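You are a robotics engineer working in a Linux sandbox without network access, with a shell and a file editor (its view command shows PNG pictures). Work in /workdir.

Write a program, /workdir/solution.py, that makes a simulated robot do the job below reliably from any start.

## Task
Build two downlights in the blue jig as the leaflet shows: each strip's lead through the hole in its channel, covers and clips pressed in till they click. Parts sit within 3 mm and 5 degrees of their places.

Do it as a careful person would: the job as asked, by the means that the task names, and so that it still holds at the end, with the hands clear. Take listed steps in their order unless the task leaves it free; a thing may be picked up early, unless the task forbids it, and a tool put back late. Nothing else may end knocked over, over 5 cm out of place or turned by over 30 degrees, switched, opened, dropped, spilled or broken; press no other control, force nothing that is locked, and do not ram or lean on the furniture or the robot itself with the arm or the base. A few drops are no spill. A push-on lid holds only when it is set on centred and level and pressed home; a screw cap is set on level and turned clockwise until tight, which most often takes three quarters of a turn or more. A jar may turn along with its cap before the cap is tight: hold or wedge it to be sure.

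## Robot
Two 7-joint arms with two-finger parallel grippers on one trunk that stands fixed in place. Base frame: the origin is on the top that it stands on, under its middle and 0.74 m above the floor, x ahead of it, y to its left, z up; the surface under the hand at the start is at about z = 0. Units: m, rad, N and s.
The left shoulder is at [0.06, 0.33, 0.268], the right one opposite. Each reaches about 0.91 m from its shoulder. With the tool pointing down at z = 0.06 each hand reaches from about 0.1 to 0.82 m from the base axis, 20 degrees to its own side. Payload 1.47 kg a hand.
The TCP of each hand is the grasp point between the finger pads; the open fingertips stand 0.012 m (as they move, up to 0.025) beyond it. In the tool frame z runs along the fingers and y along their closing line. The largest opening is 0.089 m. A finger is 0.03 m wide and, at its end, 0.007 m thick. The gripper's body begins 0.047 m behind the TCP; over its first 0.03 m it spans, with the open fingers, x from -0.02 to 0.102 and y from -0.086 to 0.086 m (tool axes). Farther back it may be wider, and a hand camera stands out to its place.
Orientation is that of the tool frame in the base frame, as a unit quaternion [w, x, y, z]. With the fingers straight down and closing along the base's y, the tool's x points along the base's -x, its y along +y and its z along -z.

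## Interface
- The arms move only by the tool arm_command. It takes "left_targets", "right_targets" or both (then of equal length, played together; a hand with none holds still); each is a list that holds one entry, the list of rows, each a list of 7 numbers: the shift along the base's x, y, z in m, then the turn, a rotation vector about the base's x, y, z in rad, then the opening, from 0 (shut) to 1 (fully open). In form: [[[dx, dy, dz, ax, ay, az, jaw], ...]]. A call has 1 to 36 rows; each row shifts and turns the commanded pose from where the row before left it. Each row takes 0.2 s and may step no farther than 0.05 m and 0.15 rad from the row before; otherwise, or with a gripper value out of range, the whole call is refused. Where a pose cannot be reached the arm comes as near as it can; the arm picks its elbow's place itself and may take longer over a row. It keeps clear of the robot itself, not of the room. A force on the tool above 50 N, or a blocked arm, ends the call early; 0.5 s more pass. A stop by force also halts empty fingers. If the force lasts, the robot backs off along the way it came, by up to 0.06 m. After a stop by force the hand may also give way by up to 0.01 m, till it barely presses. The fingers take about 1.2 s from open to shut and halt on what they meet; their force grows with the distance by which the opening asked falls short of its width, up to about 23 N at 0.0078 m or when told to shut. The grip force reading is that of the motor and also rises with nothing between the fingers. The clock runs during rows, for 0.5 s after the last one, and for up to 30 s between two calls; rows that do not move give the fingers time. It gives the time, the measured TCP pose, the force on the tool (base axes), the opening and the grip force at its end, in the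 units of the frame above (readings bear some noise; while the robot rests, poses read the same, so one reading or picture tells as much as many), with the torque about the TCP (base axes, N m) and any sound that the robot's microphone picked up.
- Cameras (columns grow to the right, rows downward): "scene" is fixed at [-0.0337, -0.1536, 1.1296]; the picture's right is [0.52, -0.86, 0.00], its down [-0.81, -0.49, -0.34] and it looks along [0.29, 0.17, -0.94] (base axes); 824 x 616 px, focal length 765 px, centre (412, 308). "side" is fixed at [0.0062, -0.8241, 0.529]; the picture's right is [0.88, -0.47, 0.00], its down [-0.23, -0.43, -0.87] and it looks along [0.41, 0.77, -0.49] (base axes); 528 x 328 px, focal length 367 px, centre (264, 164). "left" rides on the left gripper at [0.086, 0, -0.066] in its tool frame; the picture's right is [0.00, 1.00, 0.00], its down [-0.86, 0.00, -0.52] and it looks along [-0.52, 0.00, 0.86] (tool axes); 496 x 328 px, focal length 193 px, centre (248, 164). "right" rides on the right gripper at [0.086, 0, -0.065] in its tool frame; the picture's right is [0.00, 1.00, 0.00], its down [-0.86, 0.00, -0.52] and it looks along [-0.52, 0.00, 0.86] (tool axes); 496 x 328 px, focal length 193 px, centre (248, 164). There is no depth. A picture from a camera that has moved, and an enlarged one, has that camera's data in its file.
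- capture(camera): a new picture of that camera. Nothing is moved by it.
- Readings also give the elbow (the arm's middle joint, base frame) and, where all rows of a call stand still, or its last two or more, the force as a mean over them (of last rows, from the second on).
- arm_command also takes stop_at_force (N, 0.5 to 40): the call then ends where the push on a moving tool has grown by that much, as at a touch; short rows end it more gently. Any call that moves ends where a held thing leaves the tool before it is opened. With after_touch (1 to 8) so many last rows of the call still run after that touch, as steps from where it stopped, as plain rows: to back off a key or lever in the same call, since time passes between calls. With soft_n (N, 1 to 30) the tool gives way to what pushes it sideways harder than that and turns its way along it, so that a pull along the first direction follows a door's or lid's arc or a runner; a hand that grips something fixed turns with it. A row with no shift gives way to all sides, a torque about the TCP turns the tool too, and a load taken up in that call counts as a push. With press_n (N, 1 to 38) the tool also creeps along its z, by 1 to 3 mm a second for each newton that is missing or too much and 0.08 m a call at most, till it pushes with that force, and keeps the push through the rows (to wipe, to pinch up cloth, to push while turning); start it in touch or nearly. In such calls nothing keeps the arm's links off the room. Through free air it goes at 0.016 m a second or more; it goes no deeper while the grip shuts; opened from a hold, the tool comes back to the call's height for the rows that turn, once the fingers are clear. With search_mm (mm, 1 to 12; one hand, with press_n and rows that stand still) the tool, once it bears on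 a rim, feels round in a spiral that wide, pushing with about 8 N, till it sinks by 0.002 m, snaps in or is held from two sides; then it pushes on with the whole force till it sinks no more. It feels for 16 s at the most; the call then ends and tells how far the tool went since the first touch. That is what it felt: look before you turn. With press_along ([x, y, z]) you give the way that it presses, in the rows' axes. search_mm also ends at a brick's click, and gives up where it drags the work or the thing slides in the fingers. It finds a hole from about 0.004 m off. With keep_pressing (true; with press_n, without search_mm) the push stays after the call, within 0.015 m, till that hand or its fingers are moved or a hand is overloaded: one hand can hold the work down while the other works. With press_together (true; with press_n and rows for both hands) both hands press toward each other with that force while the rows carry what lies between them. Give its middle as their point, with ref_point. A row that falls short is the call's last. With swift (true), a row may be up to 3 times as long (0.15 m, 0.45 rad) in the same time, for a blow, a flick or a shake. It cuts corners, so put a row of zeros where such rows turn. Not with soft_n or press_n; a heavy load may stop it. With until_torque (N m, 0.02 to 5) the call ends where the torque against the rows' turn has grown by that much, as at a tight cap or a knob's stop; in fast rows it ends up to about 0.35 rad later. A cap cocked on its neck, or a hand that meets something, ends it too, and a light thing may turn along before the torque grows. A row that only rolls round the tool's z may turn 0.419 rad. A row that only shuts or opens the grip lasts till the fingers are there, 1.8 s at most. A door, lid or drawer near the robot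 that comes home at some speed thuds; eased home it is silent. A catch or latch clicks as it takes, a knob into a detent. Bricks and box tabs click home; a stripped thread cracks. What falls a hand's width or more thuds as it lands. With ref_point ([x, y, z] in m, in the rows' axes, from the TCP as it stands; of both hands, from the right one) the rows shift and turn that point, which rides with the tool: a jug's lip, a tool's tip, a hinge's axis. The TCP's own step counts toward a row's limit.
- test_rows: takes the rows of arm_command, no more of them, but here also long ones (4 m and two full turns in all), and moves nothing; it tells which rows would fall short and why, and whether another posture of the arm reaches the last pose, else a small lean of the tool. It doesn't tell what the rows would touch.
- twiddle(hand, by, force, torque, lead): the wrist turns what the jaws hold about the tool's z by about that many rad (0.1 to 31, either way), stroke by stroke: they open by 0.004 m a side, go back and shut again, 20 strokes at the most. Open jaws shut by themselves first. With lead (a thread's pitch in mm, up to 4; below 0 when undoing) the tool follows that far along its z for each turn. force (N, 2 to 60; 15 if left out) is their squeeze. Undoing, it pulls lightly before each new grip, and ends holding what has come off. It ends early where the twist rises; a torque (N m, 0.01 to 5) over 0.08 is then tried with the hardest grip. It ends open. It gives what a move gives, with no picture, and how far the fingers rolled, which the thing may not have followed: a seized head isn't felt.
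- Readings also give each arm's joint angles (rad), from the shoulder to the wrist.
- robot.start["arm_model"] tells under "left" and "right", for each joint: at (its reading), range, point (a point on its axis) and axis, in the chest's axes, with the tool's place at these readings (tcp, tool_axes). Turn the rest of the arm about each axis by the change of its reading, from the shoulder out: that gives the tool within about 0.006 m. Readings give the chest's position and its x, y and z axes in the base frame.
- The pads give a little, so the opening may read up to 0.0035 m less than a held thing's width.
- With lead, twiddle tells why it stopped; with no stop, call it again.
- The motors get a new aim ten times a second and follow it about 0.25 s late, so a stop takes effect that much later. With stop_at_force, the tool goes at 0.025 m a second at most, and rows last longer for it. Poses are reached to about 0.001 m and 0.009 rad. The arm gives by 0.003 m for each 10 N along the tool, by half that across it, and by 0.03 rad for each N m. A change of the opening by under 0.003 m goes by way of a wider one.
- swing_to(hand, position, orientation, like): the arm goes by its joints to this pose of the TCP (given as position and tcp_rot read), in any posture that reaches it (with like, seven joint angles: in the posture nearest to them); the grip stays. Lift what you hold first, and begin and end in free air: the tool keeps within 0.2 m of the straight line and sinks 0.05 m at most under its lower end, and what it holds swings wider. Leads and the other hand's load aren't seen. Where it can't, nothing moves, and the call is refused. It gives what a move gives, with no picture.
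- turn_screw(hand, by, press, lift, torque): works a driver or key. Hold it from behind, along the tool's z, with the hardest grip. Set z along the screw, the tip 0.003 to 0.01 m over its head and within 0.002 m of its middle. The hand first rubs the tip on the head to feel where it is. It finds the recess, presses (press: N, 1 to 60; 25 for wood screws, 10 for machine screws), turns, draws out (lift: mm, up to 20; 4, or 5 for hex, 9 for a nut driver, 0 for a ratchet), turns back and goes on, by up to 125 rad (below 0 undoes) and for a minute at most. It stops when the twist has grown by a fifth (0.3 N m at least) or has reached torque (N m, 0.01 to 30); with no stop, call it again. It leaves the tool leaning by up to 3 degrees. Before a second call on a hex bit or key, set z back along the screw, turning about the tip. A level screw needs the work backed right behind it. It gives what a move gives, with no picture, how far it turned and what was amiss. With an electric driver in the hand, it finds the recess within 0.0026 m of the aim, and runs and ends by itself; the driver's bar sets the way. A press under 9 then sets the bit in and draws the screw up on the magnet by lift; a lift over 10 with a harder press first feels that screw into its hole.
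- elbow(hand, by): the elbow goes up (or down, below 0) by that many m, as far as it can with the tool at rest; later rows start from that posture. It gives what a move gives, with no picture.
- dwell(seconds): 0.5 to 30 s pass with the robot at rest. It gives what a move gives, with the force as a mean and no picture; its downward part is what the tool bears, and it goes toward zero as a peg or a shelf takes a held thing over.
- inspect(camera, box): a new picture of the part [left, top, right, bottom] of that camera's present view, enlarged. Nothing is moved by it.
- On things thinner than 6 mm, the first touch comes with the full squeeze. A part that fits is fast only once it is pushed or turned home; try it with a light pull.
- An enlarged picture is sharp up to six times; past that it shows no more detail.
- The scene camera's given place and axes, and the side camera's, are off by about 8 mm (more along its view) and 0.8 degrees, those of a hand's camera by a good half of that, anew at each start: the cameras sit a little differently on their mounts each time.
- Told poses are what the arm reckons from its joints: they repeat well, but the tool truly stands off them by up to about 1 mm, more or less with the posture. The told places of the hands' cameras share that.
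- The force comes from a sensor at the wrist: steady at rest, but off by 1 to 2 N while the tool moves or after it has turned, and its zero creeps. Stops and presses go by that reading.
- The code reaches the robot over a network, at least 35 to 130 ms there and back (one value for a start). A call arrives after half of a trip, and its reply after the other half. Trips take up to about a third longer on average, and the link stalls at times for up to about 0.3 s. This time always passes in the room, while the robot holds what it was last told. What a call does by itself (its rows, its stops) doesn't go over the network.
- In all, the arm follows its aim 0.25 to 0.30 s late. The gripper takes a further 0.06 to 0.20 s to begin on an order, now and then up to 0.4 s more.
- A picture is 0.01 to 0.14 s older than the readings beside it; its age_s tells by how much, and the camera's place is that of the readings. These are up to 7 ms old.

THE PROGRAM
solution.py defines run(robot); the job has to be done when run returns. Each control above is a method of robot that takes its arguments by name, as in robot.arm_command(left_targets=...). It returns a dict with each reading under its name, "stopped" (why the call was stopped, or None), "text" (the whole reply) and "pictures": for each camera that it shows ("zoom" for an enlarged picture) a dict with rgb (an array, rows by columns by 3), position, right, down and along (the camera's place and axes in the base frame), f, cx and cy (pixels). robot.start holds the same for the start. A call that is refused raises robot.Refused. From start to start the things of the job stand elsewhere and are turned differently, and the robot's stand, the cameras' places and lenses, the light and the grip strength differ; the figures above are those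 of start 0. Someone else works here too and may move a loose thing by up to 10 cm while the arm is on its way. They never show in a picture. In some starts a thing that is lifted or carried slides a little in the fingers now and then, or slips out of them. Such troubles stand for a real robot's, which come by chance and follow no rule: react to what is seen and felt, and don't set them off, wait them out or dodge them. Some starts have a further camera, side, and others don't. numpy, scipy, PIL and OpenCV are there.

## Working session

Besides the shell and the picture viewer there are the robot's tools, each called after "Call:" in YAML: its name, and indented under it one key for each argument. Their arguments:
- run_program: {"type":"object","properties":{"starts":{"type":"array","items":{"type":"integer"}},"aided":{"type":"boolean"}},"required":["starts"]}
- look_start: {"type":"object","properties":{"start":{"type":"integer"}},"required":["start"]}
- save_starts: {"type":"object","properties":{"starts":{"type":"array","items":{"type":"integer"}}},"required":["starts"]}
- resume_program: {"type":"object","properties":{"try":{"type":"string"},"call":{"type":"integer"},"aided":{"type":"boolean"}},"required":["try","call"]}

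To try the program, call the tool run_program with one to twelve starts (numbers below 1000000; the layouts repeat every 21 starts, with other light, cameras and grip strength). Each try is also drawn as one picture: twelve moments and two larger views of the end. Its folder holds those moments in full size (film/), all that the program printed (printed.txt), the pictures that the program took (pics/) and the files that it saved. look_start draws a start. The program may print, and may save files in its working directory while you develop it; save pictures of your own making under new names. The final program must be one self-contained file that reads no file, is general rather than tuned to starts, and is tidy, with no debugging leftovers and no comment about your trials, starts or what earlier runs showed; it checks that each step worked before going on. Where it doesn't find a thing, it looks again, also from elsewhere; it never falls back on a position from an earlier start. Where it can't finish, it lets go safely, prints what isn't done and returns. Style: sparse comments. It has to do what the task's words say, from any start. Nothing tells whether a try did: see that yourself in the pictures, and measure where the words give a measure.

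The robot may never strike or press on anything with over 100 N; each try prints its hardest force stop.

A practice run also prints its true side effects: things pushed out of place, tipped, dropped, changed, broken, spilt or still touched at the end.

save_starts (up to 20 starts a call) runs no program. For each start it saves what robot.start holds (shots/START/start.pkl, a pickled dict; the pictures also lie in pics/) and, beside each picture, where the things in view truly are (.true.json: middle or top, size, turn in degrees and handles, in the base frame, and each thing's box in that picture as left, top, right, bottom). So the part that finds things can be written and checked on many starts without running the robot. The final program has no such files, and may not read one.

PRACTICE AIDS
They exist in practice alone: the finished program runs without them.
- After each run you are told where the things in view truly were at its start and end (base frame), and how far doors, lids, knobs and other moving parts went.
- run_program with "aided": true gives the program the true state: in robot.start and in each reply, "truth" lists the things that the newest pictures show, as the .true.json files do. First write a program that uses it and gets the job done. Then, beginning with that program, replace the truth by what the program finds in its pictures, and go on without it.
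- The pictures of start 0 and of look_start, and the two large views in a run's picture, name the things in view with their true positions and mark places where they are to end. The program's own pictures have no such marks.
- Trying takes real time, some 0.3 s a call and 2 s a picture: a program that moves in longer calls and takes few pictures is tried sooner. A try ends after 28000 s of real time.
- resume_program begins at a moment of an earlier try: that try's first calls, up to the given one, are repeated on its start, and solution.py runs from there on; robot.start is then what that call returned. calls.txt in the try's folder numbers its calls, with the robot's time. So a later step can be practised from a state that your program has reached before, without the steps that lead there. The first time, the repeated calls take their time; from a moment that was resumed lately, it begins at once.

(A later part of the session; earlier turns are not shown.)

```bash
cd /workdir && cat src/g_plan.py
```

```text
# ---------------------------------------------------------------- choosing grasps

class Grasp:
    """The tool's pose in a part's frame. Only a firm grasp is used to fit the part."""

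    def __init__(self, tool, width, cost, firm):
        self.tool, self.width, self.cost, self.firm = tool, width, cost, firm


def grasp_family(shape, closing, approach, width, tips, tilts, cost=0.0, firm_below=0.0, per_degree=0.06):
    """Grasps across width mm. Each tip is (x, y, z, cost): where the fingers' end, or its leading corner, comes."""
    family, width = {}, width * MM
    for (*tip, dear), tilt, twin, flip in itertools.product(tips, tilts, TWINS, TWINS):
        frame = pose(np.array(tip) * MM, np.column_stack([cross(closing, approach), closing, approach]))
        tool = twin @ frame @ turn(EY, tilt * DEG) @ pose((np.sign(tilt) * 0.016, 0, -fingertip(width))) @ flip
        total = cost + dear + per_degree * abs(tilt)
        if hand_boxes(width + MM).at(tool).gap(shape.boxes) > 0:
            family[tuple(np.round(tool, 5).flat)] = Grasp(tool, width, total, total < firm_below)
    return list(family.values())


@functools.lru_cache
def grasps(shape):
    def along(y, z, places=(0, 15, 30, 45)):
        return [(x, y, z, 0.05 * x) for x in places] + [(-x, y, z, 0.05 * x) for x in places]

    tilts, few = (0, 12, -12, 25, -25, 40, -40, 55, -55), (0, 25, -25)
    taper = unit((0, 9.5, -7.5))
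    families = {
        HOUSING: [(EY, -EZ, 20, along(0, 37, (0, 15, 25)), tilts, 0, 2),
                  (EY, EZ, 82, along(0, 16, (0, 30)), few, 2),
                  (EZ, -EY, 48, along(20, 24, (0, 45)), few, 2)],
        STRIP: [(EY, -EZ, 15, along(0, -6), (0,), 0, 2),
                (EY, -EZ, 15, along(0, -9), tilts[1:], 0, 2),
                (EZ, -EY, 1.6, along(-3, -0.8, (24, 36, 50)), tilts[:7], 1),
                (EX, -EY, 7, [(0, -1, z, 0) for z in (-21, -27, -34, -42)], (0,), 4),
                (EX, -EY, 7, [(0, -1.5, -34, 0)], (-45, -25, 25, 45), 4),
                (EY, EZ, 5, [(x, 0, -27, 0.05 * x) for x in (0, 10)], tilts, 2.5, 0, 0.02),
                (EX, EZ, 7, [(0, y, -27, 0.05 * y) for y in (0, 10)], tilts, 2.5, 0, 0.02),
                (EY, EZ, 15, along(0, 4, (24, 36, 50)), tilts[:7], 2),
                (EZ, -EX, 1.6, [(44, y, -0.8, 0.05 * abs(y)) for y in (-9, 0, 9)], few, 4.5)],
        REFLECTOR: [(EY, -EZ, 31, along(0, -6), (0,), 0, 2),
                    (EY, -EZ, 31, along(0, -10), tilts[1:], 0.3, 2),
                    (EY, EZ, 31, along(0, -2), few, 2),
                    (EZ, -EY, 21.5, along(-14, -10.75), few, 2),
                    (taper, cross(taper, EX), 32, along(-5.5, -13), few, 2.5),
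                    (EY, -EZ, 2, along(14.5, -8, (0, 15, 30, 40)), few, 3.5)],
        COVER: [(EY, -EZ, 37, along(0, -6.5), tilts[:3], 0, 2),
                (EY, -EZ, 37, along(0, -12), tilts[3:], 1),
                (EY, EZ, 37, along(0, -1.5), few, 2),
                (EZ, -EY, 14, along(-5, -7), few, 2)],
        CLIP: [(EY, -EX, 20, [(-3.2, 0, z, 0.1 * abs(z - 4)) for z in (4, 8, 12)], (-55, -62, -48, -69), 0, 9, 0),
               (EY, -EZ, 20, [(x, 0, z, 0.1 * z) for x in (0, 10) for z in (0, 7)], (0,), 0, 9),
               (EY, -EZ, 20, [(x, 0, 0, 0) for x in (-4, 0, 4)], (15, 30), 0, 9, 0.01),
               (EY, -EX, 20, [(x, 0, z, 0.05 * abs(z - 3) + 0.3 * (x + 3)) for x in (-3, -1) for z in range(-15, 25, 3)],
                (0,), 1),
               (EY, -EX, 20, [(-3.2, 0, z, 0) for z in (-6, -1, 5, 11)], (-35, -22, -10, 10, 22, 35, 50), 1.5, 0, 0.02),
               (EY, EZ, 20, [(0, 0, 10, 0)], (0, 25), 2),
               (EX, -EY, 9, [(0, y, z, 0.1 * y) for y in (-3, 3) for z in (-13, -1, 10)], few, 2.5),
               (EX, -EY, 5, [(0, y, 21, 0.1 * y) for y in (-3, 3)], (0,), 3),
               (EZ, -EX, 35, [(-3, y, 0, 0.05 * abs(y)) for y in range(-12, 13, 3)], (0,), 3),
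               (EZ, -EX, 35, [(-3.2, y, 0, 0) for y in (-4, 0, 4)], tilts[1:7], 3.5, 0, 0.03),
               (EZ, -EY, 35, [(x, -2, 0, 0.05 * abs(x)) for x in (-10, 0, 10)], (0, 25, -25, 45, -45), 4)]}
    return [grasp for family in families[shape] for grasp in grasp_family(shape, *family)]


class Visit:
    """A straight way of an arm from a hover to a goal, where it grips or lets go, and back."""

    def __init__(self, goal, back, opening, cost):
        self.goal, self.back, self.opening, self.cost = goal, back, opening, cost
        self.arm = self.grasp = self.hover = self.q = self.target = None

    def before(self, distance):
        return pose(self.back * distance) @ self.goal


def access(goal, width, solid, backs):
    """How the gripper alone can come to a goal and open there, or None."""
    solid = solid.near(goal[:3, 3], 0.26)
    if hand_boxes(width).at(goal).gap(solid, 0.002) < 0.6 * MM:
        return None
    for (spare, outside, cost), back in itertools.product(((7, 3, 0), (4.5, 2, 0.3), (3, 1, 1), (1.8, 0, 3)), backs):
        widest = width + 2 * (spare + outside) * MM
        hand = Boxes.join([finger_boxes(widest, width), palm_boxes(widest).grown(3 * MM)]).at(goal)
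        if hand.swept(back * 0.06).gap(solid, 0.002) > 0.6 * MM:
            tight = finger_boxes(width).at(raised(goal, 0.003)).gap(solid, 0.003)
            return Visit(goal, back, width + 2 * spare * MM, cost + 0.5 * (3 - tight / MM))
    return None


def reached(visit, arm, load, solid, other_q=None):
    """A copy of a visit with a hover and a posture for that arm, or None; load is in the tool's frame."""
    hand = Boxes.join([hand_boxes(visit.opening), load])
    space = arm.space(hand, other_q, solid)
    high = max(0.06, 0.115 - hand.at(visit.goal).lowest())
    clear = (visit.before(d) for d in (high, 0.05, high + 0.03) if hand.at(visit.before(d)).gap(space.solid) > 0.012
             and hand.at(visit.before(0.05)).swept(visit.back * (d - 0.05)).gap(space.solid, 0.002) > MM)
    for hover in itertools.islice(clear, 2):
        q = space.posture(hover, visit.goal)
        if q is not None:
            visit = copy.copy(visit)
            visit.arm, visit.hover, visit.q = arm, hover, q
            visit.cost += 0.1 * abs(q[6]) + 0.4 * abs(q[2]) + 0.3 * q[4] ** 2 + 2 * max(1.1 - q[3], q[3] - 2.8, 0)
            visit.cost += np.interp(space.slack(q), (-0.05, -0.005, 0, 0.015), (4, 2, 0.3, 0)).sum()
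            return visit
    return None


def cheapest(options, work_out, limit=math.inf):
    """The cheapest visit that work_out makes of (least cost, *arguments) options, or None."""
    best = None
    for least, *arguments in sorted(options, key=lambda option: option[0]):
        if least > limit - 0.05:
            break
        visit = work_out(*arguments)
        if visit and visit.cost + least < limit:
            best, limit = visit, visit.cost + least
            best.cost = limit
    return best


class Target:
    """Where a part is to go: a pose in the frame of the thing that takes it, or on the bench."""

    def __init__(self, base, seat, cost=0.0):
        self.base, self.seat, self.cost = base, seat, cost

    @property
    def T(self):
        return self.base.T @ self.seat if self.base else self.seat

    def release(self, load, width):
        """The tool's pose for letting go; the fingers stay above a housing's channel and above the bench."""
        goal = self.T @ inv(load.T)
        if self.base and self.base.shape is HOUSING and load.shape is not CLIP:
            short = 0.049 - finger_boxes(width).at(inv(self.base.T) @ goal).lowest()
            return raised(goal, np.clip(short, 0, {STRIP: 0.033, REFLECTOR: 0.013}.get(load.shape, 0.003)))
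        return raised(goal, np.clip(1.2 * MM - finger_boxes(width).at(goal).lowest(), 0, 0.003))


class Planner:
    """Plans for one thing among the others as they now stand."""

    def __init__(self, cell, thing, extra=Boxes.of()):
        self.cell, self.thing, self.shape = cell, thing, thing.shape
        self.solid = Boxes.join([cell.solid(thing), extra])
        self.suits = functools.lru_cache(None)(
            lambda arm, grasp, *targets: self.put(arm, inv(grasp.tool), grasp.width, targets))

    def put(self, arm, held, width, targets):
        """The visit that sets the part, held at that pose in the tool's frame, on one of the targets."""
        load = Thing(self.shape, held)

        def work_out(target, goal):
            visit = access(goal, width, self.solid, [EZ])
            if visit:
                visit.target = target
                return reached(visit, arm, load.boxes, self.solid)
            return None

        options = []
        for target, twin in itertools.product(targets, TWINS):
            shunned = self.cell.shunned(None, target.T) + self.cell.shunned(None, target.T @ HALF_TURN)
            target = Target(target.base, target.seat @ twin, target.cost + shunned)
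            if (target.T @ inv(held))[2, 2] < -0.25:
                options.append((target.cost, target, target.release(load, width)))
        options = sorted(options, key=lambda option: option[0])[:48]
        return next(filter(None, (cheapest(options[i:i + 4], work_out) for i in range(0, len(options), 4))), None)

    def pick(self, usable=lambda arm, grasp: True, firm=False, limit=math.inf):
        """The cheapest visit that takes the part up with a usable grasp. Where room is short, the fingers come
        leaning or twisted, and set the part straight as they shut."""
        usable = functools.lru_cache(None)(usable)
        body, beside = self.thing.boxes, self.solid.near(self.thing.position, self.shape.radius + 0.05)
        corners = body.corners()

        def snags(back):
            return body.swept(back * 0.05).gap(beside, 0) < body.gap(beside, 0) - 0.002

        @functools.lru_cache(None)
        def way_in(grasp, lean, twist):
            tip = pose(EZ * (fingertip(grasp.width) - 0.004))
            goal = self.thing.T @ grasp.tool @ tip @ turn(EX, lean * DEG) @ inv(tip)
            width = grasp.width + abs(lean) * 0.15 * MM
            if twist:
                goal = pose(self.thing.position) @ turn(EZ, twist * DEG) @ pose(-self.thing.position) @ goal
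                across = (corners - goal[:3, 3]) @ goal[:3, 1]
                goal, width = goal @ pose(EY * (across.min() + across.max()) / 2), round(np.ptp(across), 3)
            if goal[2, 2] > -0.3 or abs(goal[2, 1]) > 0.65 or finger_boxes(width).at(goal).gap(beside, MM) < 0.6 * MM:
                return None
            upward = unit(EZ - goal[2, 1] * goal[:3, 1])
            visit = access(goal, width, self.solid, sorted([upward, -goal[:3, 2]], key=snags))
            if visit:
                visit.cost += 4 * snags(visit.back)
            return visit

        def work_out(arm, grasp, skew):
            visit = way_in(grasp, *skew)
            visit = visit and reached(visit, arm, self.shape.boxes.at(inv(grasp.tool)), self.solid)
            if visit and usable(arm, grasp):
                visit.grasp = grasp
                return visit
            return None

        twists = (0, 8, -8, 16, -16, 24, -24, 32, -32) if self.shape is CLIP and not firm else (0,)
        leans = (0, 8, -8, 16, -16) + (() if firm or self.shape in (HOUSING, CLIP) else (26, -26, 36, -36))
        options = []
        for grasp, arm in itertools.product(grasps(self.shape), self.cell.arms):
            goal = self.thing.T @ grasp.tool
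            if (grasp.firm or not firm) and goal[2, 2] < -0.1:
                cost = grasp.cost + self.cell.shunned(arm, goal)
                options += [(cost + 0.15 * abs(lean) + 3 * grasp.width * abs(twist), arm, grasp, (lean, twist))
                            for lean in leans for twist in twists]
        return cheapest(options, work_out, limit)

    def move(self, targets, firm=False, limit=math.inf):
        """A pick after which the same hand can set the part on one of the targets."""
        return self.pick(lambda arm, grasp: self.suits(arm, grasp, *targets), firm, limit)

    def meeting(self, giver, held, width, targets, spacing=0.0045):
        """The visits of giver and taker for passing the part to a grasp that suits one of the targets."""
        taker, first = giver.other, inv(held)
        leaving = hand_boxes(width + 0.012, width).at(first).swept(first[:3, 2] * -0.06)
        fitting = (grasp for grasp in sorted(grasps(self.shape), key=lambda grasp: grasp.cost)
                   if grasp.firm and hand_boxes(grasp.width + 0.014, grasp.width).at(grasp.tool)
                   .swept(grasp.tool[:3, 2] * -0.06).gap(leaving) > spacing
                   and self.suits(taker, grasp, *targets))
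        for grasp in itertools.islice(fitting, 4):
            facing = pose(rotation=aligning(unit(first[:3, 2] - grasp.tool[:3, 2]), EY * -giver.side))
            turns = [turn(EZ, yaw * DEG) @ turn(EX, dip * DEG) @ turn(EY, roll * DEG) @ facing
                     for yaw in (0, 30, -30) for dip in (0, 20, -20) for roll in range(0, 360, 30)]
            turns.sort(key=lambda R: sum((R @ tool)[2, 2] - 0.3 * (R @ tool)[2, 0] for tool in (first, grasp.tool)))
            for height, R in itertools.product((0.17, 0.24), turns[:10]):
                T = pose((0.3, 0, height)) @ R
                give = reached(Visit(T @ first, -(T @ first)[:3, 2], width + 0.012, 0),
                               giver, self.shape.boxes.at(held), self.solid)
                if not give or hand_boxes(width).at(give.goal).gap(self.solid) < 0.015:
                    continue
                goal = T @ grasp.tool
                take = access(goal, grasp.width, self.solid, [-goal[:3, 2]])
                take = take and reached(take, taker, Boxes.of(), self.solid, giver.chain.solve(give.goal, give.q))
                if take:
                    take.grasp = grasp
                    return give, take
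        return None

    def press(self):
        """A visit of shut fingertips to the top of the part."""
        def work_out(arm, goal):
            visit = access(goal, 0.0, self.solid, [EZ])
            return visit and reached(visit, arm, Boxes.of(), self.solid)

        top = apply(self.thing.T, EZ * self.shape.corners[:, 2].max()) + EZ * fingertip(0)
        return cheapest([(100 * abs(shift), arm, flat(*top, yaw_of(self.thing.T) + yaw * DEG) @ pose(EX * shift)
                          @ FINGERS_DOWN) for arm in self.cell.arms for yaw in (0, 180, 90, 270)
                         for shift in (0, 0.008, -0.008)], work_out)

    def free_spots(self):
        """Clear places on the bench that the arms reach easily, with their costs."""
        cell = self.cell
        spots = np.array(list(itertools.product(np.arange(0.12, cell.high[0] - 0.12, 0.02),
                                                np.arange(cell.low[1] + 0.12, cell.high[1] - 0.16, 0.02), [0.01])))
        room = self.solid.only(self.solid.centre[:, 2] > 0).distances(spots).min(0)
        stretch = np.min([np.linalg.norm((spots - arm.chain.shoulder)[:, :2], axis=1) for arm in cell.arms], 0)
        costs = (60 * np.maximum(self.shape.radius + 0.06 - room, 0) + 60 * np.maximum(np.abs(stretch - 0.39) - 0.1, 0)
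                 + 2 * np.linalg.norm(spots - self.thing.position, axis=1))
        costs[room < 0.04] = math.inf
        for _ in range(6):
            best = costs.argmin()
            if costs[best] < math.inf:
                yield spots[best], costs[best]
            costs[np.linalg.norm(spots - spots[best], axis=1) < 0.1] = math.inf

    def on_bench(self, T, cost, body=None):
        """In a list, a target where the part, turned as in T, just touches the bench, if there is room."""
        body = body or self.shape.boxes
        T = raised(T, -body.at(T).lowest())
        return [Target(None, T, cost)] if body.at(raised(T, 0.016)).gap(self.solid) > 0.015 else []

    def parking(self, seats=None, rack=True):
        """Targets where the part rests, or falls from its edge to rest, so that it can be taken up firmly again."""
        def ready(T):
            later = copy.copy(self)
            later.thing = Thing(self.shape, T)
            return later.move(seats, True, 1.5) if seats else later.pick(firm=True, limit=1.5)

        slots = [Target(base, pose((0, y * MM, 0.0536))) for base in self.cell.things for y in (-72, 72, -24, 24)
                 if rack and base.shape is RACK and base.belief > 0.45 and self.shape is STRIP]
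        targets = [slot for slot in slots
                   if STRIP.boxes.at(slot.T).gap(self.cell.others(self.thing, slot.base)) > 0.008]
        rest = turn(EY, 90 * DEG) if self.shape is CLIP else pose()
        rolls = {HOUSING: (0,), STRIP: (0,), REFLECTOR: (0, 20, -20)}.get(self.shape, (0, 30, -30, 55, -55))
        for spot, cost in self.free_spots():
            for yaw in range(0, 360 if self.shape is CLIP else 180, 45):
                frame = flat(*spot, yaw * DEG)
                for later in filter(None, (ready(target.T) for target in self.on_bench(frame @ rest, 0))):
                    for roll in rolls:
                        targets += self.on_bench(frame @ turn(EX, roll * DEG) @ rest,
                                                 5 + cost + later.cost + 0.03 * abs(roll))
            if len(targets) >= 8 * len(rolls):
                break
        return targets

    def anywhere(self, held, width):
        """Targets for laying the part on the bench however it is held."""
        body = Boxes.join([self.shape.boxes, finger_boxes(width).grown(2 * MM).at(inv(held))])
        return [target for spot, cost in self.free_spots() for yaw in (0, 60, -60, 120, -120)
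                for target in self.on_bench(flat(*spot, yaw * DEG) @ FINGERS_DOWN @ held, cost, body)]
```

```bash
cd /workdir && cat src/d_find.py
```

```text
# ---------------------------------------------------------------- finding things

def spot_jig(picture):
    """The jig's rough pose from the pattern of its yellow guides, and how well that pattern matched."""
    plan = Plan((0, -0.5), (0.7, 0.6), 0.002)
    r, g, b = cv2.split(cv2.blur(plan.view(picture, 0.037), (3, 3)).astype(np.float32))
    yellow = np.clip((np.minimum(r, g) - b) / (g + 20) * 4 - 1, 0, 1)
    blue = cv2.blur(((b > 1.05 * g) & (b > 1.3 * r)).astype(np.float32), (60, 90)) > 0.3
    guides = np.array([corners.mean(0) for corners, _, _ in JIG.outlines])
    padded, best = np.pad(cv2.GaussianBlur(yellow, (0, 0), 1.5), 70), (None, 0.0)
    for yaw in np.arange(-45, 46) * DEG:
        spots = np.round(apply(turn(EZ, yaw), guides)[:, :2] / plan.cell).astype(int) + 70
        match = sum(padded[v:v + plan.size[1], u:u + plan.size[0]] for u, v in spots) * blue / len(spots)
        _, score, _, cell = cv2.minMaxLoc(match)
        if score > best[1]:
            best = flat(*plan.place(cell), 0, yaw), score
    return best


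def solve_mount(pictures, fits):
    """A camera's true place on its mount, and the jig's pose, from the jig as seen from several sides."""
    seen = [inv(picture.T) @ fit.T for picture, fit in zip(pictures, fits)]
    weights = [np.linalg.cholesky(fit.firmness / fit.count).T for fit in fits]

    def unpack(x):
        return pose(x[:3], rot(x[3:6])), flat(*x[6:8], 0, x[8])

    def misses(x):
        mount, jig = unpack(x)
        errors = [inv(picture.told @ mount @ view) @ jig for picture, view in zip(pictures, seen)]
        return np.ravel([w @ [*e[:3, 3], *rotvec(e[:3, :3])] for w, e in zip(weights, errors)]
                        + [0.1 * x[:6] / spread(6, 0.5)])

    x = np.array([0, 0, 0, 0, 0, 0, *fits[0].T[:2, 3], yaw_of(fits[0].T)])
    for _ in range(4):
        J = np.column_stack([(misses(x + d) - misses(x)) / 1e-5 for d in np.eye(9) * 1e-5])
        x -= np.linalg.lstsq(J, misses(x), rcond=None)[0]
    return unpack(x)


def channels(rgb):
    return cv2.split(cv2.blur(rgb, (3, 3)).astype(np.float32))


def is_mat(r, g, b):
    return (g > 1.15 * r + 1) & (g > 1.06 * b + 1)


def is_red(r, g, b):
    return (r > 1.75 * g + 5) & (r > 1.7 * b + 5)


def mat_corners(picture):
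    """The least and greatest x and y at which a picture shows the bench's mat."""
    plan = Plan((-0.3, -1), (1.1, 1.1), 0.004)
    mat = tidy_mask(plan.view(picture, 0, is_mat(*channels(picture.rgb)).astype(np.uint8)), drop=7)
    cells = [blob[:, 0] for blob in blobs(mat) if cv2.contourArea(blob) > 300]
    return [plan.place(end(np.vstack(cells), 0)) for end in (np.min, np.max)] if cells else []


def solids(things):
    return Boxes.join(thing.boxes for thing in things)


def best_views(shape, T, pictures, count=4, *others):
    corners = apply(T, shape.corners)
    pictures = [next((d for d in p.details if d.frames(d.project(corners)).all()), p) for p in pictures]
    worth = [p.shows(corners, *others).mean() ** 2 * p.f / norm(p.eye - T[:3, 3]) ** 2 for p in pictures]
    return [pictures[i] for i in np.argsort(worth)[::-1][:count] if worth[i] > 0]


def find_furniture(pictures, low, high, former=()):
    """The leaflet, rack, clip holder and cartons, by the colour of the places where no picture shows mat."""
    plan = Plan(low, high, 0.002)
    votes = 0
    for picture in pictures:
        r, g, b = channels(picture.rgb)
        mat = is_mat(r, g, b)
        level = np.median(g[mat]) if mat.any() else 120
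        brown = (r > 1.2 * g) & (r < 1.8 * g) & (g > 1.25 * b)
        masks = mat, (np.maximum(r, b) < 0.6 * level) & ~brown, brown, np.minimum(r, b) > 1.1 * level, b > 1.3 * r
        votes = votes + np.array([plan.view(picture, 0, mask.astype(np.uint8)) for mask in masks])
    colour = np.where(votes[0] > 0, 0, votes.argmax(0))
    dark, brown, white = ([plan.rectangle(c) for c in blobs(tidy_mask(colour == i, 5, 17))] for i in (1, 2, 3))
    found = []
    for shape, patches, size in ((RACK, dark, (0.198, 0.124)), (HOLDER, brown, (0.18, 0.046))):
        guesses = [flat(*middle, 0, angle % math.pi - 90 * DEG) @ pose((x * 0.01, y * 0.01, 0))
                   for middle, *sides, angle in patches if norm(np.subtract(sides, size)) < 0.06
                   for x, y in ((0, 0), *itertools.product(SIDES, SIDES))]
        guesses += [thing.T for thing in former if thing.shape is shape]
        fits = [fit_pose(shape, T, best_views(shape, T, pictures), STANDING, 0.012) for T in guesses]
        for rough in sorted(fits, key=lambda fit: fit.support)[-1:]:
            fit = fit_pose(shape, rough.T, best_views(shape, rough.T, pictures), STANDING)
            found.append(Thing(shape, fit.T, fit.support))
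    for middle, length, width, angle in white[:1]:
        if length > 0.35:
            found.append(Thing(LEAFLET, flat(*middle, 0, angle % math.pi - 90 * DEG) @ pose(-EX * width / 2)))
    for patch in blobs(tidy_mask((colour == 2) | (colour == 3), 5, 31)):
        middle, length, width, angle = plan.rectangle(patch)
        u, v, across, down = cv2.boundingRect(patch)
        if (colour[v:v + down, u:u + across] == 2).mean() > 0.15:
            x, y = length / 2 / MM, width / 2 / MM
            found.append(Thing(Shape("carton", Boxes.of((-x, x, -y, y, 0, 85))), flat(*middle, 0, angle)))
    return found


def bright_bars(picture):
    """Oblong bright patches and holes, as they fall on the bench: middle, length, width, direction."""
    white = cv2.GaussianBlur(cv2.min(picture.rgb[..., 0], picture.rgb[..., 2]), (0, 0), 0.6)
    mat = is_mat(*channels(picture.rgb))
    level = np.median(white[mat]) if mat.any() else 90
    for factor, bridge in ((1.5, 0), (1.75, 0), (1.25, 0), (2.05, 0), (1.15, 9), (1.5, 9)):
        mask = tidy_mask(white > factor * level, bridge)
        for contour in cv2.findContours(mask, cv2.RETR_LIST, cv2.CHAIN_APPROX_SIMPLE)[0]:
            if max(cv2.boundingRect(contour)[2:]) < 50:
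                continue
            hull = (picture.ground(cv2.convexHull(contour)[:, 0])[:, :2] / MM).astype(np.float32)
            middle, length, width, angle = Plan((0, 0), (0, 0), MM).rectangle(hull)
            if 0.105 < length < 0.19 and cv2.contourArea(hull) * MM ** 2 > 0.85 * length * (width - 2 * MM):
                yield middle, length, width, angle


def resting(shape, T, others):
    """The nearest pose in which a part rests flat on the bench or on a plate, or None if there is none near."""
    up = max((T[:3, :3] @ up for up in shape.rests), key=lambda up: up[2])
    T = pose(T[:3, 3], aligning(up, EZ) @ T[:3, :3])
    plates = others.near(T[:3, 3] * [1, 1, 0], MM)
    tops = [top for top in (plates.centre + plates.reach())[:, 2] if top < 0.02]
    drop = shape.boxes.at(T).lowest() - max(tops, default=0)
    return raised(T, -drop) if up[2] > math.cos(25 * DEG) and abs(drop) < 0.008 else None


def settle(shape, guess, pictures, others, reach=0.005, slack=0.0):
    """Fits a part, and holds it to a resting pose unless a free one fits clearly better."""
    free = fit_pose(shape, guess, pictures, LOOSE, reach, others, slack)
    if free.support < 0.3:
        return free
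    free = fit_pose(shape, free.T, pictures, LOOSE, 0.002, others, slack)
    rest = resting(shape, free.T, others)
    if rest is None:
        return free
    level = fit_pose(shape, rest, pictures, STANDING, min(reach, 0.004), others, slack)
    body = shape.boxes.at(free.T)
    propped = body.gap(others) < 3 * MM and body.lowest() > shape.boxes.at(rest).lowest() - 1.5 * MM
    return level if level.support > free.support - (0.05 if propped else 0.2) else free


# What a bar may be: shape, length and range of width in mm, range of height in mm, poses relative to the bar.
BARS = (
    (HOUSING, 122, (22, 35), (38, 75), [pose((0, s * 0.026, -0.048)) for s in SIDES]),
    (HOUSING, 141, (98, 112), (38, 75), [pose(EZ * -0.048)]),
    (REFLECTOR, 119, (22, 36), (5, 70), [pose()]),
    (COVER, 127, (33, 46), (0, 70), [pose()]),
    (STRIP, 112, (11, 19), (15, 85), [pose()]),
    (STRIP, 112, (0, 19), (-5, 70), [turn(EX, s * a * DEG) for s in SIDES for a in (50, 80)]))


def lacks(things, shape):
    return sum(thing.shape is shape for thing in things) < PARTS[shape]


def footing(thing, others):
    """How far a thing stands off the bench and the other solids; negative where it would reach into them."""
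    return min(thing.boxes.lowest(), thing.boxes.gap(others))


def find_parts(pictures, known, inside, hints=()):
    """The long parts that the pictures show plainly, other than the known things, and some doubtful ones."""
    bars = [(norm(bar[0] - picture.eye[:2]), picture, *bar) for picture in pictures for bar in bright_bars(picture)]
    bars.sort(key=lambda bar: bar[0])
    things, doubtful = list(known), []

    def examine(shape, guesses):
        views, others = best_views(shape, guesses[0], pictures), solids(things)
        fits = [settle(shape, guess, views, others, slack=0.3 * MM) for guess in guesses]
        fit = max(fits, key=lambda fit: fit.belief - 0.2 * (tilt_of(fit.T) > 90 * DEG))
        DEBUG(shape.name, guesses[0][:3, 3], fit, shape.boxes.at(fit.T).gap(others))
        new = Thing(shape, fit.T, fit.belief)
        raised_cover = shape is COVER and abs(new.boxes.lowest()) + 0.06 * tilt_of(new.T) > 0.003
        if (fit.belief > 0.82 and footing(new, others) > -0.005 and not raised_cover
                and not any(thing.holds(new.position) for thing in things)):
            things.append(new)
        elif fit.belief > 0.5:
            doubtful.append(new)

    for hint in hints:
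        if hint.shape is not CLIP and lacks(things, hint.shape):
            examine(hint.shape, [hint.T])
    for shape, size, widths, heights, ways in BARS:
        tried = []
        for _, picture, middle, length, width, angle in bars:
            scale = size * MM / length
            place = picture.eye + scale * ([*middle, 0] - picture.eye)
            repeats = [seen_in for seen_in, spot in tried if norm(spot - place) < 0.015]
            if not (widths[0] <= width * scale / MM < widths[1] and heights[0] < place[2] / MM < heights[1]
                    and lacks(things, shape) and inside(place) and picture not in repeats and len(repeats) < 3
                    and not any(thing.holds(place) for thing in things)):
                continue
            tried.append((picture, place))
            examine(shape, [flat(*place, angle) @ way for way in ways])
    return things[len(known):], doubtful


def straight_edges(views, inside, known):
    """New straight edges in space, as pairs of ends, from the heights at which several pictures agree on them."""
    heights = np.array(list(itertools.product(np.arange(0, 0.12, 0.002), repeat=2)))[..., None]
    along, edges = np.arange(-0.1, 0.1, 0.004), []
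    for view in views:
        picture = view.picture
        for a, b in picture.ground(view.segments):
            length = norm(b - a)
            if not 0.02 < length < 0.22:
                continue
            line = (a + b) / 2 + np.outer(along, (b - a) / length)
            plain = (view.along(line[None])[0] > 0.4) & picture.shows(line) & (np.abs(along) < 0.18 - length / 2)
            plain &= np.convolve(plain, np.ones(5), "same") > 2
            if plain[np.abs(along) < length / 2].mean() < 0.6 or plain.sum() < 6:
                continue
            ends = line[plain][[0, -1]]
            share = np.interp(along[plain][::plain.sum() // 8 + 1], along[plain][[0, -1]], (0, 1))[:, None]
            a, b = (ends + (picture.eye - ends) * heights / picture.eye[2]).transpose(1, 0, 2)
            score = sum(other.along(a[:, None] + share * (b - a)[:, None]).mean(1) ** 2 for other in views
                        if other is not view and other.picture.shows(ends).any()) - 2 * np.abs(b - a)[:, 2]
            best = score.argmax()
            score, a, b = score[best], a[best], b[best]
            if score > 0.25 and inside(a) and norm(b - a) < 0.16 and known.hide(picture.eye, a + share * (b - a)).mean() < 0.5:
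                edges.append((min(score, 1.2) * plain.sum(), a, b))
    distinct = []
    for _, a, b in sorted(edges, key=lambda edge: -edge[0]):
        if not any(norm(a + b - c - d) < 0.1 and max(norm(cross(end - c, unit(d - c))) for end in (a, b)) < 0.004
                   for c, d in distinct):
            distinct.append((a, b))
    return distinct


def evidence(shape, T, views, others=Boxes.of(), shifts=np.zeros((1, 3))):
    """For each shift of a pose, how well the part's outlines lie on new edges; few outlines count for less."""
    hits, total = np.zeros(len(shifts)), 8
    for view in views:
        points, normals, _, votes = outline_points(shape, T, view.picture, Boxes.join([view.picture.screen, others]))
        if len(points):
            hits += view.at(view.picture.project(points + shifts[:, None]), normals) @ votes
            total += votes.sum() + 3
    return hits / total


def poses_along(shape, a, b, views):
    """The likeliest few poses in which one of a part's long edges lies on a given one."""
    corners = np.vstack([corners for corners, _, _ in shape.outlines[:shape.main]])
    ridges = {tuple(np.round(corner[1:] / 0.005)): corner[1:] for corner in corners if corner[0] > 0.055}
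    spare = abs(corners[:, 0].max() - norm(b - a) / 2) + 0.005
    anchors = np.array([(x, *ridge) for x in np.arange(-spare, spare, 0.003) for ridge in ridges.values()])
    views, found = [view for view in views if view.picture.shows((a + b) / 2)[0]], []
    for roll in range(0, 360, 10):
        T = pose((a + b) / 2, aligning(EX, unit(b - a))) @ turn(EX, roll * DEG) @ pose(-anchors.mean(0))
        shifts = (anchors.mean(0) - anchors) @ T[:3, :3].T
        scores = evidence(shape, T, views, shifts=shifts) * (shape.boxes.at(T).lowest() + shifts[:, 2] > -0.006)
        found.append((scores.max(), pose(shifts[scores.argmax()]) @ T))
    return [T for score, T in sorted(found, key=lambda entry: -entry[0])[:4] if score > 0.15]


def pale_plug(T, pictures, others):
    """How far the pictures are from black where a strip's plug would show, from 0 to 1."""
    plug, screen = STRIP.boxes.at(T).centre[2:], Boxes.join([others, STRIP.boxes.only([0]).at(T)]).grown(1.5 * MM)
    levels = [sample(p.rgb, p.project(plug)[None]).max() for p in pictures if p.shows(plug, screen)[0]]
    return np.interp(np.median(levels), (65, 115), (0, 1)) if levels else 0.2


NEARBY = [*(pose(EX * x * MM) for x in (-12, -6, 0, 6, 12)), *(turn(EX, s * 12 * DEG) for s in SIDES)]


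def find_strays(pictures, known, inside, hints):
    """Lacking long parts, however they lie, from the edges that nothing known accounts for: the well attested
    ones that stand apart, or else the likeliest one."""
    lacking = [shape for shape in ANYHOW if lacks(known, shape)]
    if not lacking or not pictures:
        return []
    others, modelled = solids(known), solids(thing for thing in known if thing.shape.outlines)
    firm = solids(thing for thing in known if thing.shape is HOUSING or thing.shape not in PARTS)
    printed = solids(thing for thing in known if not thing.shape.outlines)
    views = [NewEdges(picture, others) for picture in pictures]
    edges = straight_edges(views, inside, Boxes.join([modelled.grown(-0.003), printed.grown(0.003)]))
    found, strays = [], []

    def examine(shape, look, guess):
        near = others.near(guess[:3, 3], 0.2).grown(-MM)
        fit = settle(look, guess, best_views(shape, guess, pictures, 4, near), near, slack=0.3 * MM)
        new = Thing(shape, fit.T, fit.belief)
        if (fit.belief > 0.5 and sum(picture.shows(new.boxes.corners()).mean() for picture in pictures) > 1.7
                and not any(thing.shape is shape and thing.matches(new.T) for thing in known)):
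            amiss = 20 * max(min(footing(new, others), 0.011) - 0.003, -0.003 - footing(new, firm), 0)
            amiss += 0.4 * pale_plug(new.T, pictures, modelled) if shape is STRIP else 0.1
            found.append((new.belief / 2 + evidence(ANYHOW[shape], new.T, views, near)[0] - amiss, new))
            found.sort(key=lambda entry: -entry[0])

    for shape, (a, b) in itertools.product(lacking, edges[:30 + 4 * len(views)]):
        for T in poses_along(ANYHOW[shape], a, b, views):
            examine(shape, ANYHOW[shape], T)
    for hint in hints:
        for look in (hint.shape, ANYHOW[hint.shape]) if hint.shape in lacking else ():
            examine(hint.shape, look, hint.T)
    for (_, thing), change in itertools.product(found[:4], NEARBY):
        examine(thing.shape, ANYHOW[thing.shape], thing.T @ change)
    DEBUG("strays", found)
    for score, new in found:
        if score > (0.85 if strays else 0.66) and lacks(known + strays, new.shape) and new.boxes.gap(solids(strays)) > 0.01:
            strays.append(new)
    return strays


def red_patches(picture):
    """Red patches of a clip's size, as they fall on the bench: middle, and area in square millimetres."""
    _, _, stats, middles = cv2.connectedComponentsWithStats(tidy_mask(is_red(*channels(picture.rgb)), drop=3))
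    for area, place in zip(stats[1:, 4], picture.ground(middles[1:])):
        size = area * (picture.local(place)[2] / picture.f / MM) ** 2
        if 30 < size < 900:
            yield place, size


def red_spots(pictures):
    """Places where the lines of sight to red patches meet, the best attested first."""
    lines = [(index, picture.eye, place - picture.eye, size)
             for index, picture in enumerate(pictures) for place, size in red_patches(picture)]
    spots = []
    while lines:
        view, eye, ray, size = (np.array(column) for column in zip(*lines))
        heights = np.arange(0, 81)[:, None, None] * MM
        points = eye + ray * (1 - heights / eye[:, 2:])
        spacing = np.linalg.norm(points[:, :, None] - points[:, None], axis=3)
        votes = (np.exp(-(spacing / 0.004) ** 2) * (view[:, None] != view)) @ size * np.sqrt(size)
        level, line = np.unravel_index(votes.argmax(), votes.shape)
        if votes[level, line] < 100:
            break
        close = spacing[level, line] < 0.008
        spots.append(np.average(points[level, close], 0, size[close] ** 2))
        lines = [entry for entry, used in zip(lines, close) if not used]
    return spots


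CLIP_TAB = np.array(list(itertools.product((-1.2, 1.2), (-8.5, 0, 8.5), (6, 11, 16)))) * MM
CLIP_STEEL = np.array([*itertools.product((-2.5, 2.5), (-8, 0, 8), (-5, 0)),
                       *itertools.product((0,), (-4.5, 0, 4.5), (-9, -12.5, -16))]) * MM
CLIP_TURNS = np.array([rot(EZ * yaw * DEG) @ rot(EY * pitch * DEG) @ rot(EZ * roll * DEG)
                       for pitch in range(0, 151, 15) for roll in range(0, 180, 15)
                       for yaw in np.arange(0, 360, 10 / max(math.sin(pitch * DEG), 0.01))])


def clip_likeness(poses, pictures, others):
    """For each pose of a clip, how well red and steel colours lie where its tab and blade would."""
    points = np.vstack([CLIP_TAB, CLIP_STEEL]) @ poses[:, :3, :3].transpose(0, 2, 1) + poses[:, None, :3, 3]
    is_tab = np.arange(points.shape[1]) < len(CLIP_TAB)
    middle, total = points.mean((0, 1)), 0
    for picture in pictures:
        part = picture.around(points[::7].reshape(-1, 3), 8)
        r, g, b = cv2.split(part.rgb + 8)
        red = np.clip((r / g - 1.45) * 3, 0, 1)
        steel = np.clip(1.7 - 9 * np.maximum(np.abs(np.log(r / g) - 0.06), np.abs(np.log(b / g) + 0.03)), 0, 1)
        uv = part.project(points)
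        screen = Boxes.join([picture.screen, others]).before(picture.eye, middle, 0.03)
        ground = part.ground(np.indices(red.shape)[::-1, ::4, ::4].reshape(2, -1).T, middle[2])
        hidden = screen.hide(picture.eye, ground).reshape(red[::4, ::4].shape).astype(np.float32)
        match = np.where(is_tab, sample(red + 0.2 * steel, uv), sample(steel + 0.3 * red, uv))
        total = total + (match + (0.5 - match) * sample(hidden, uv / 4)).mean(1)
    buried = (points[..., 2] < -0.002) | (others.near(middle, 0.03).grown(-MM).distances(points.reshape(-1, 3))
                                          == 0).any(0).reshape(points.shape[:2])
    return total / len(pictures) - buried.mean(1)


def fit_clip(spot, pictures, others):
    """The best fit of a clip whose red tab lies at a spot; its belief also counts the colours."""
    views = best_views(CLIP, pose(spot), pictures, 5)
    if not views:
        return None
    poses = np.tile(pose(), (len(CLIP_TURNS), 1, 1))
    poses[:, :3, :3], poses[:, :3, 3] = CLIP_TURNS, spot - CLIP_TURNS @ CLIP_TAB.mean(0)
    guesses = []
    for T in poses[np.argsort(-clip_likeness(poses, views, others))[:80]]:
        if all(min(apart(T, G)[1], apart(T, G @ HALF_TURN)[1]) > 28 * DEG for G in guesses):
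            guesses.append(T)
    fits = [settle(CLIP, T, views, others, 0.003, 0.5 * MM) for T in guesses[:4]]
    for fit in fits:
        fit.belief = (fit.support + 2 * clip_likeness(fit.T[None], views, others)[0]) / 3
    return max(fits, key=lambda fit: fit.belief)


def find_clips(pictures, known, inside):
    things = list(known)
    for spot in red_spots(pictures):
        if not lacks(things, CLIP):
            break
        taken = any(thing.shape is CLIP and thing.holds(spot, 0.002) for thing in things)
        if inside(spot) and not taken and solids(things).grown(-MM).distances(spot[None]).min() > 0:
            fit = fit_clip(spot, pictures, solids(things))
            DEBUG("clip", spot, fit, 0)
            if fit and fit.belief > 0.55:
                things.append(Thing(CLIP, fit.T, fit.belief))
    return things[len(known):]
```

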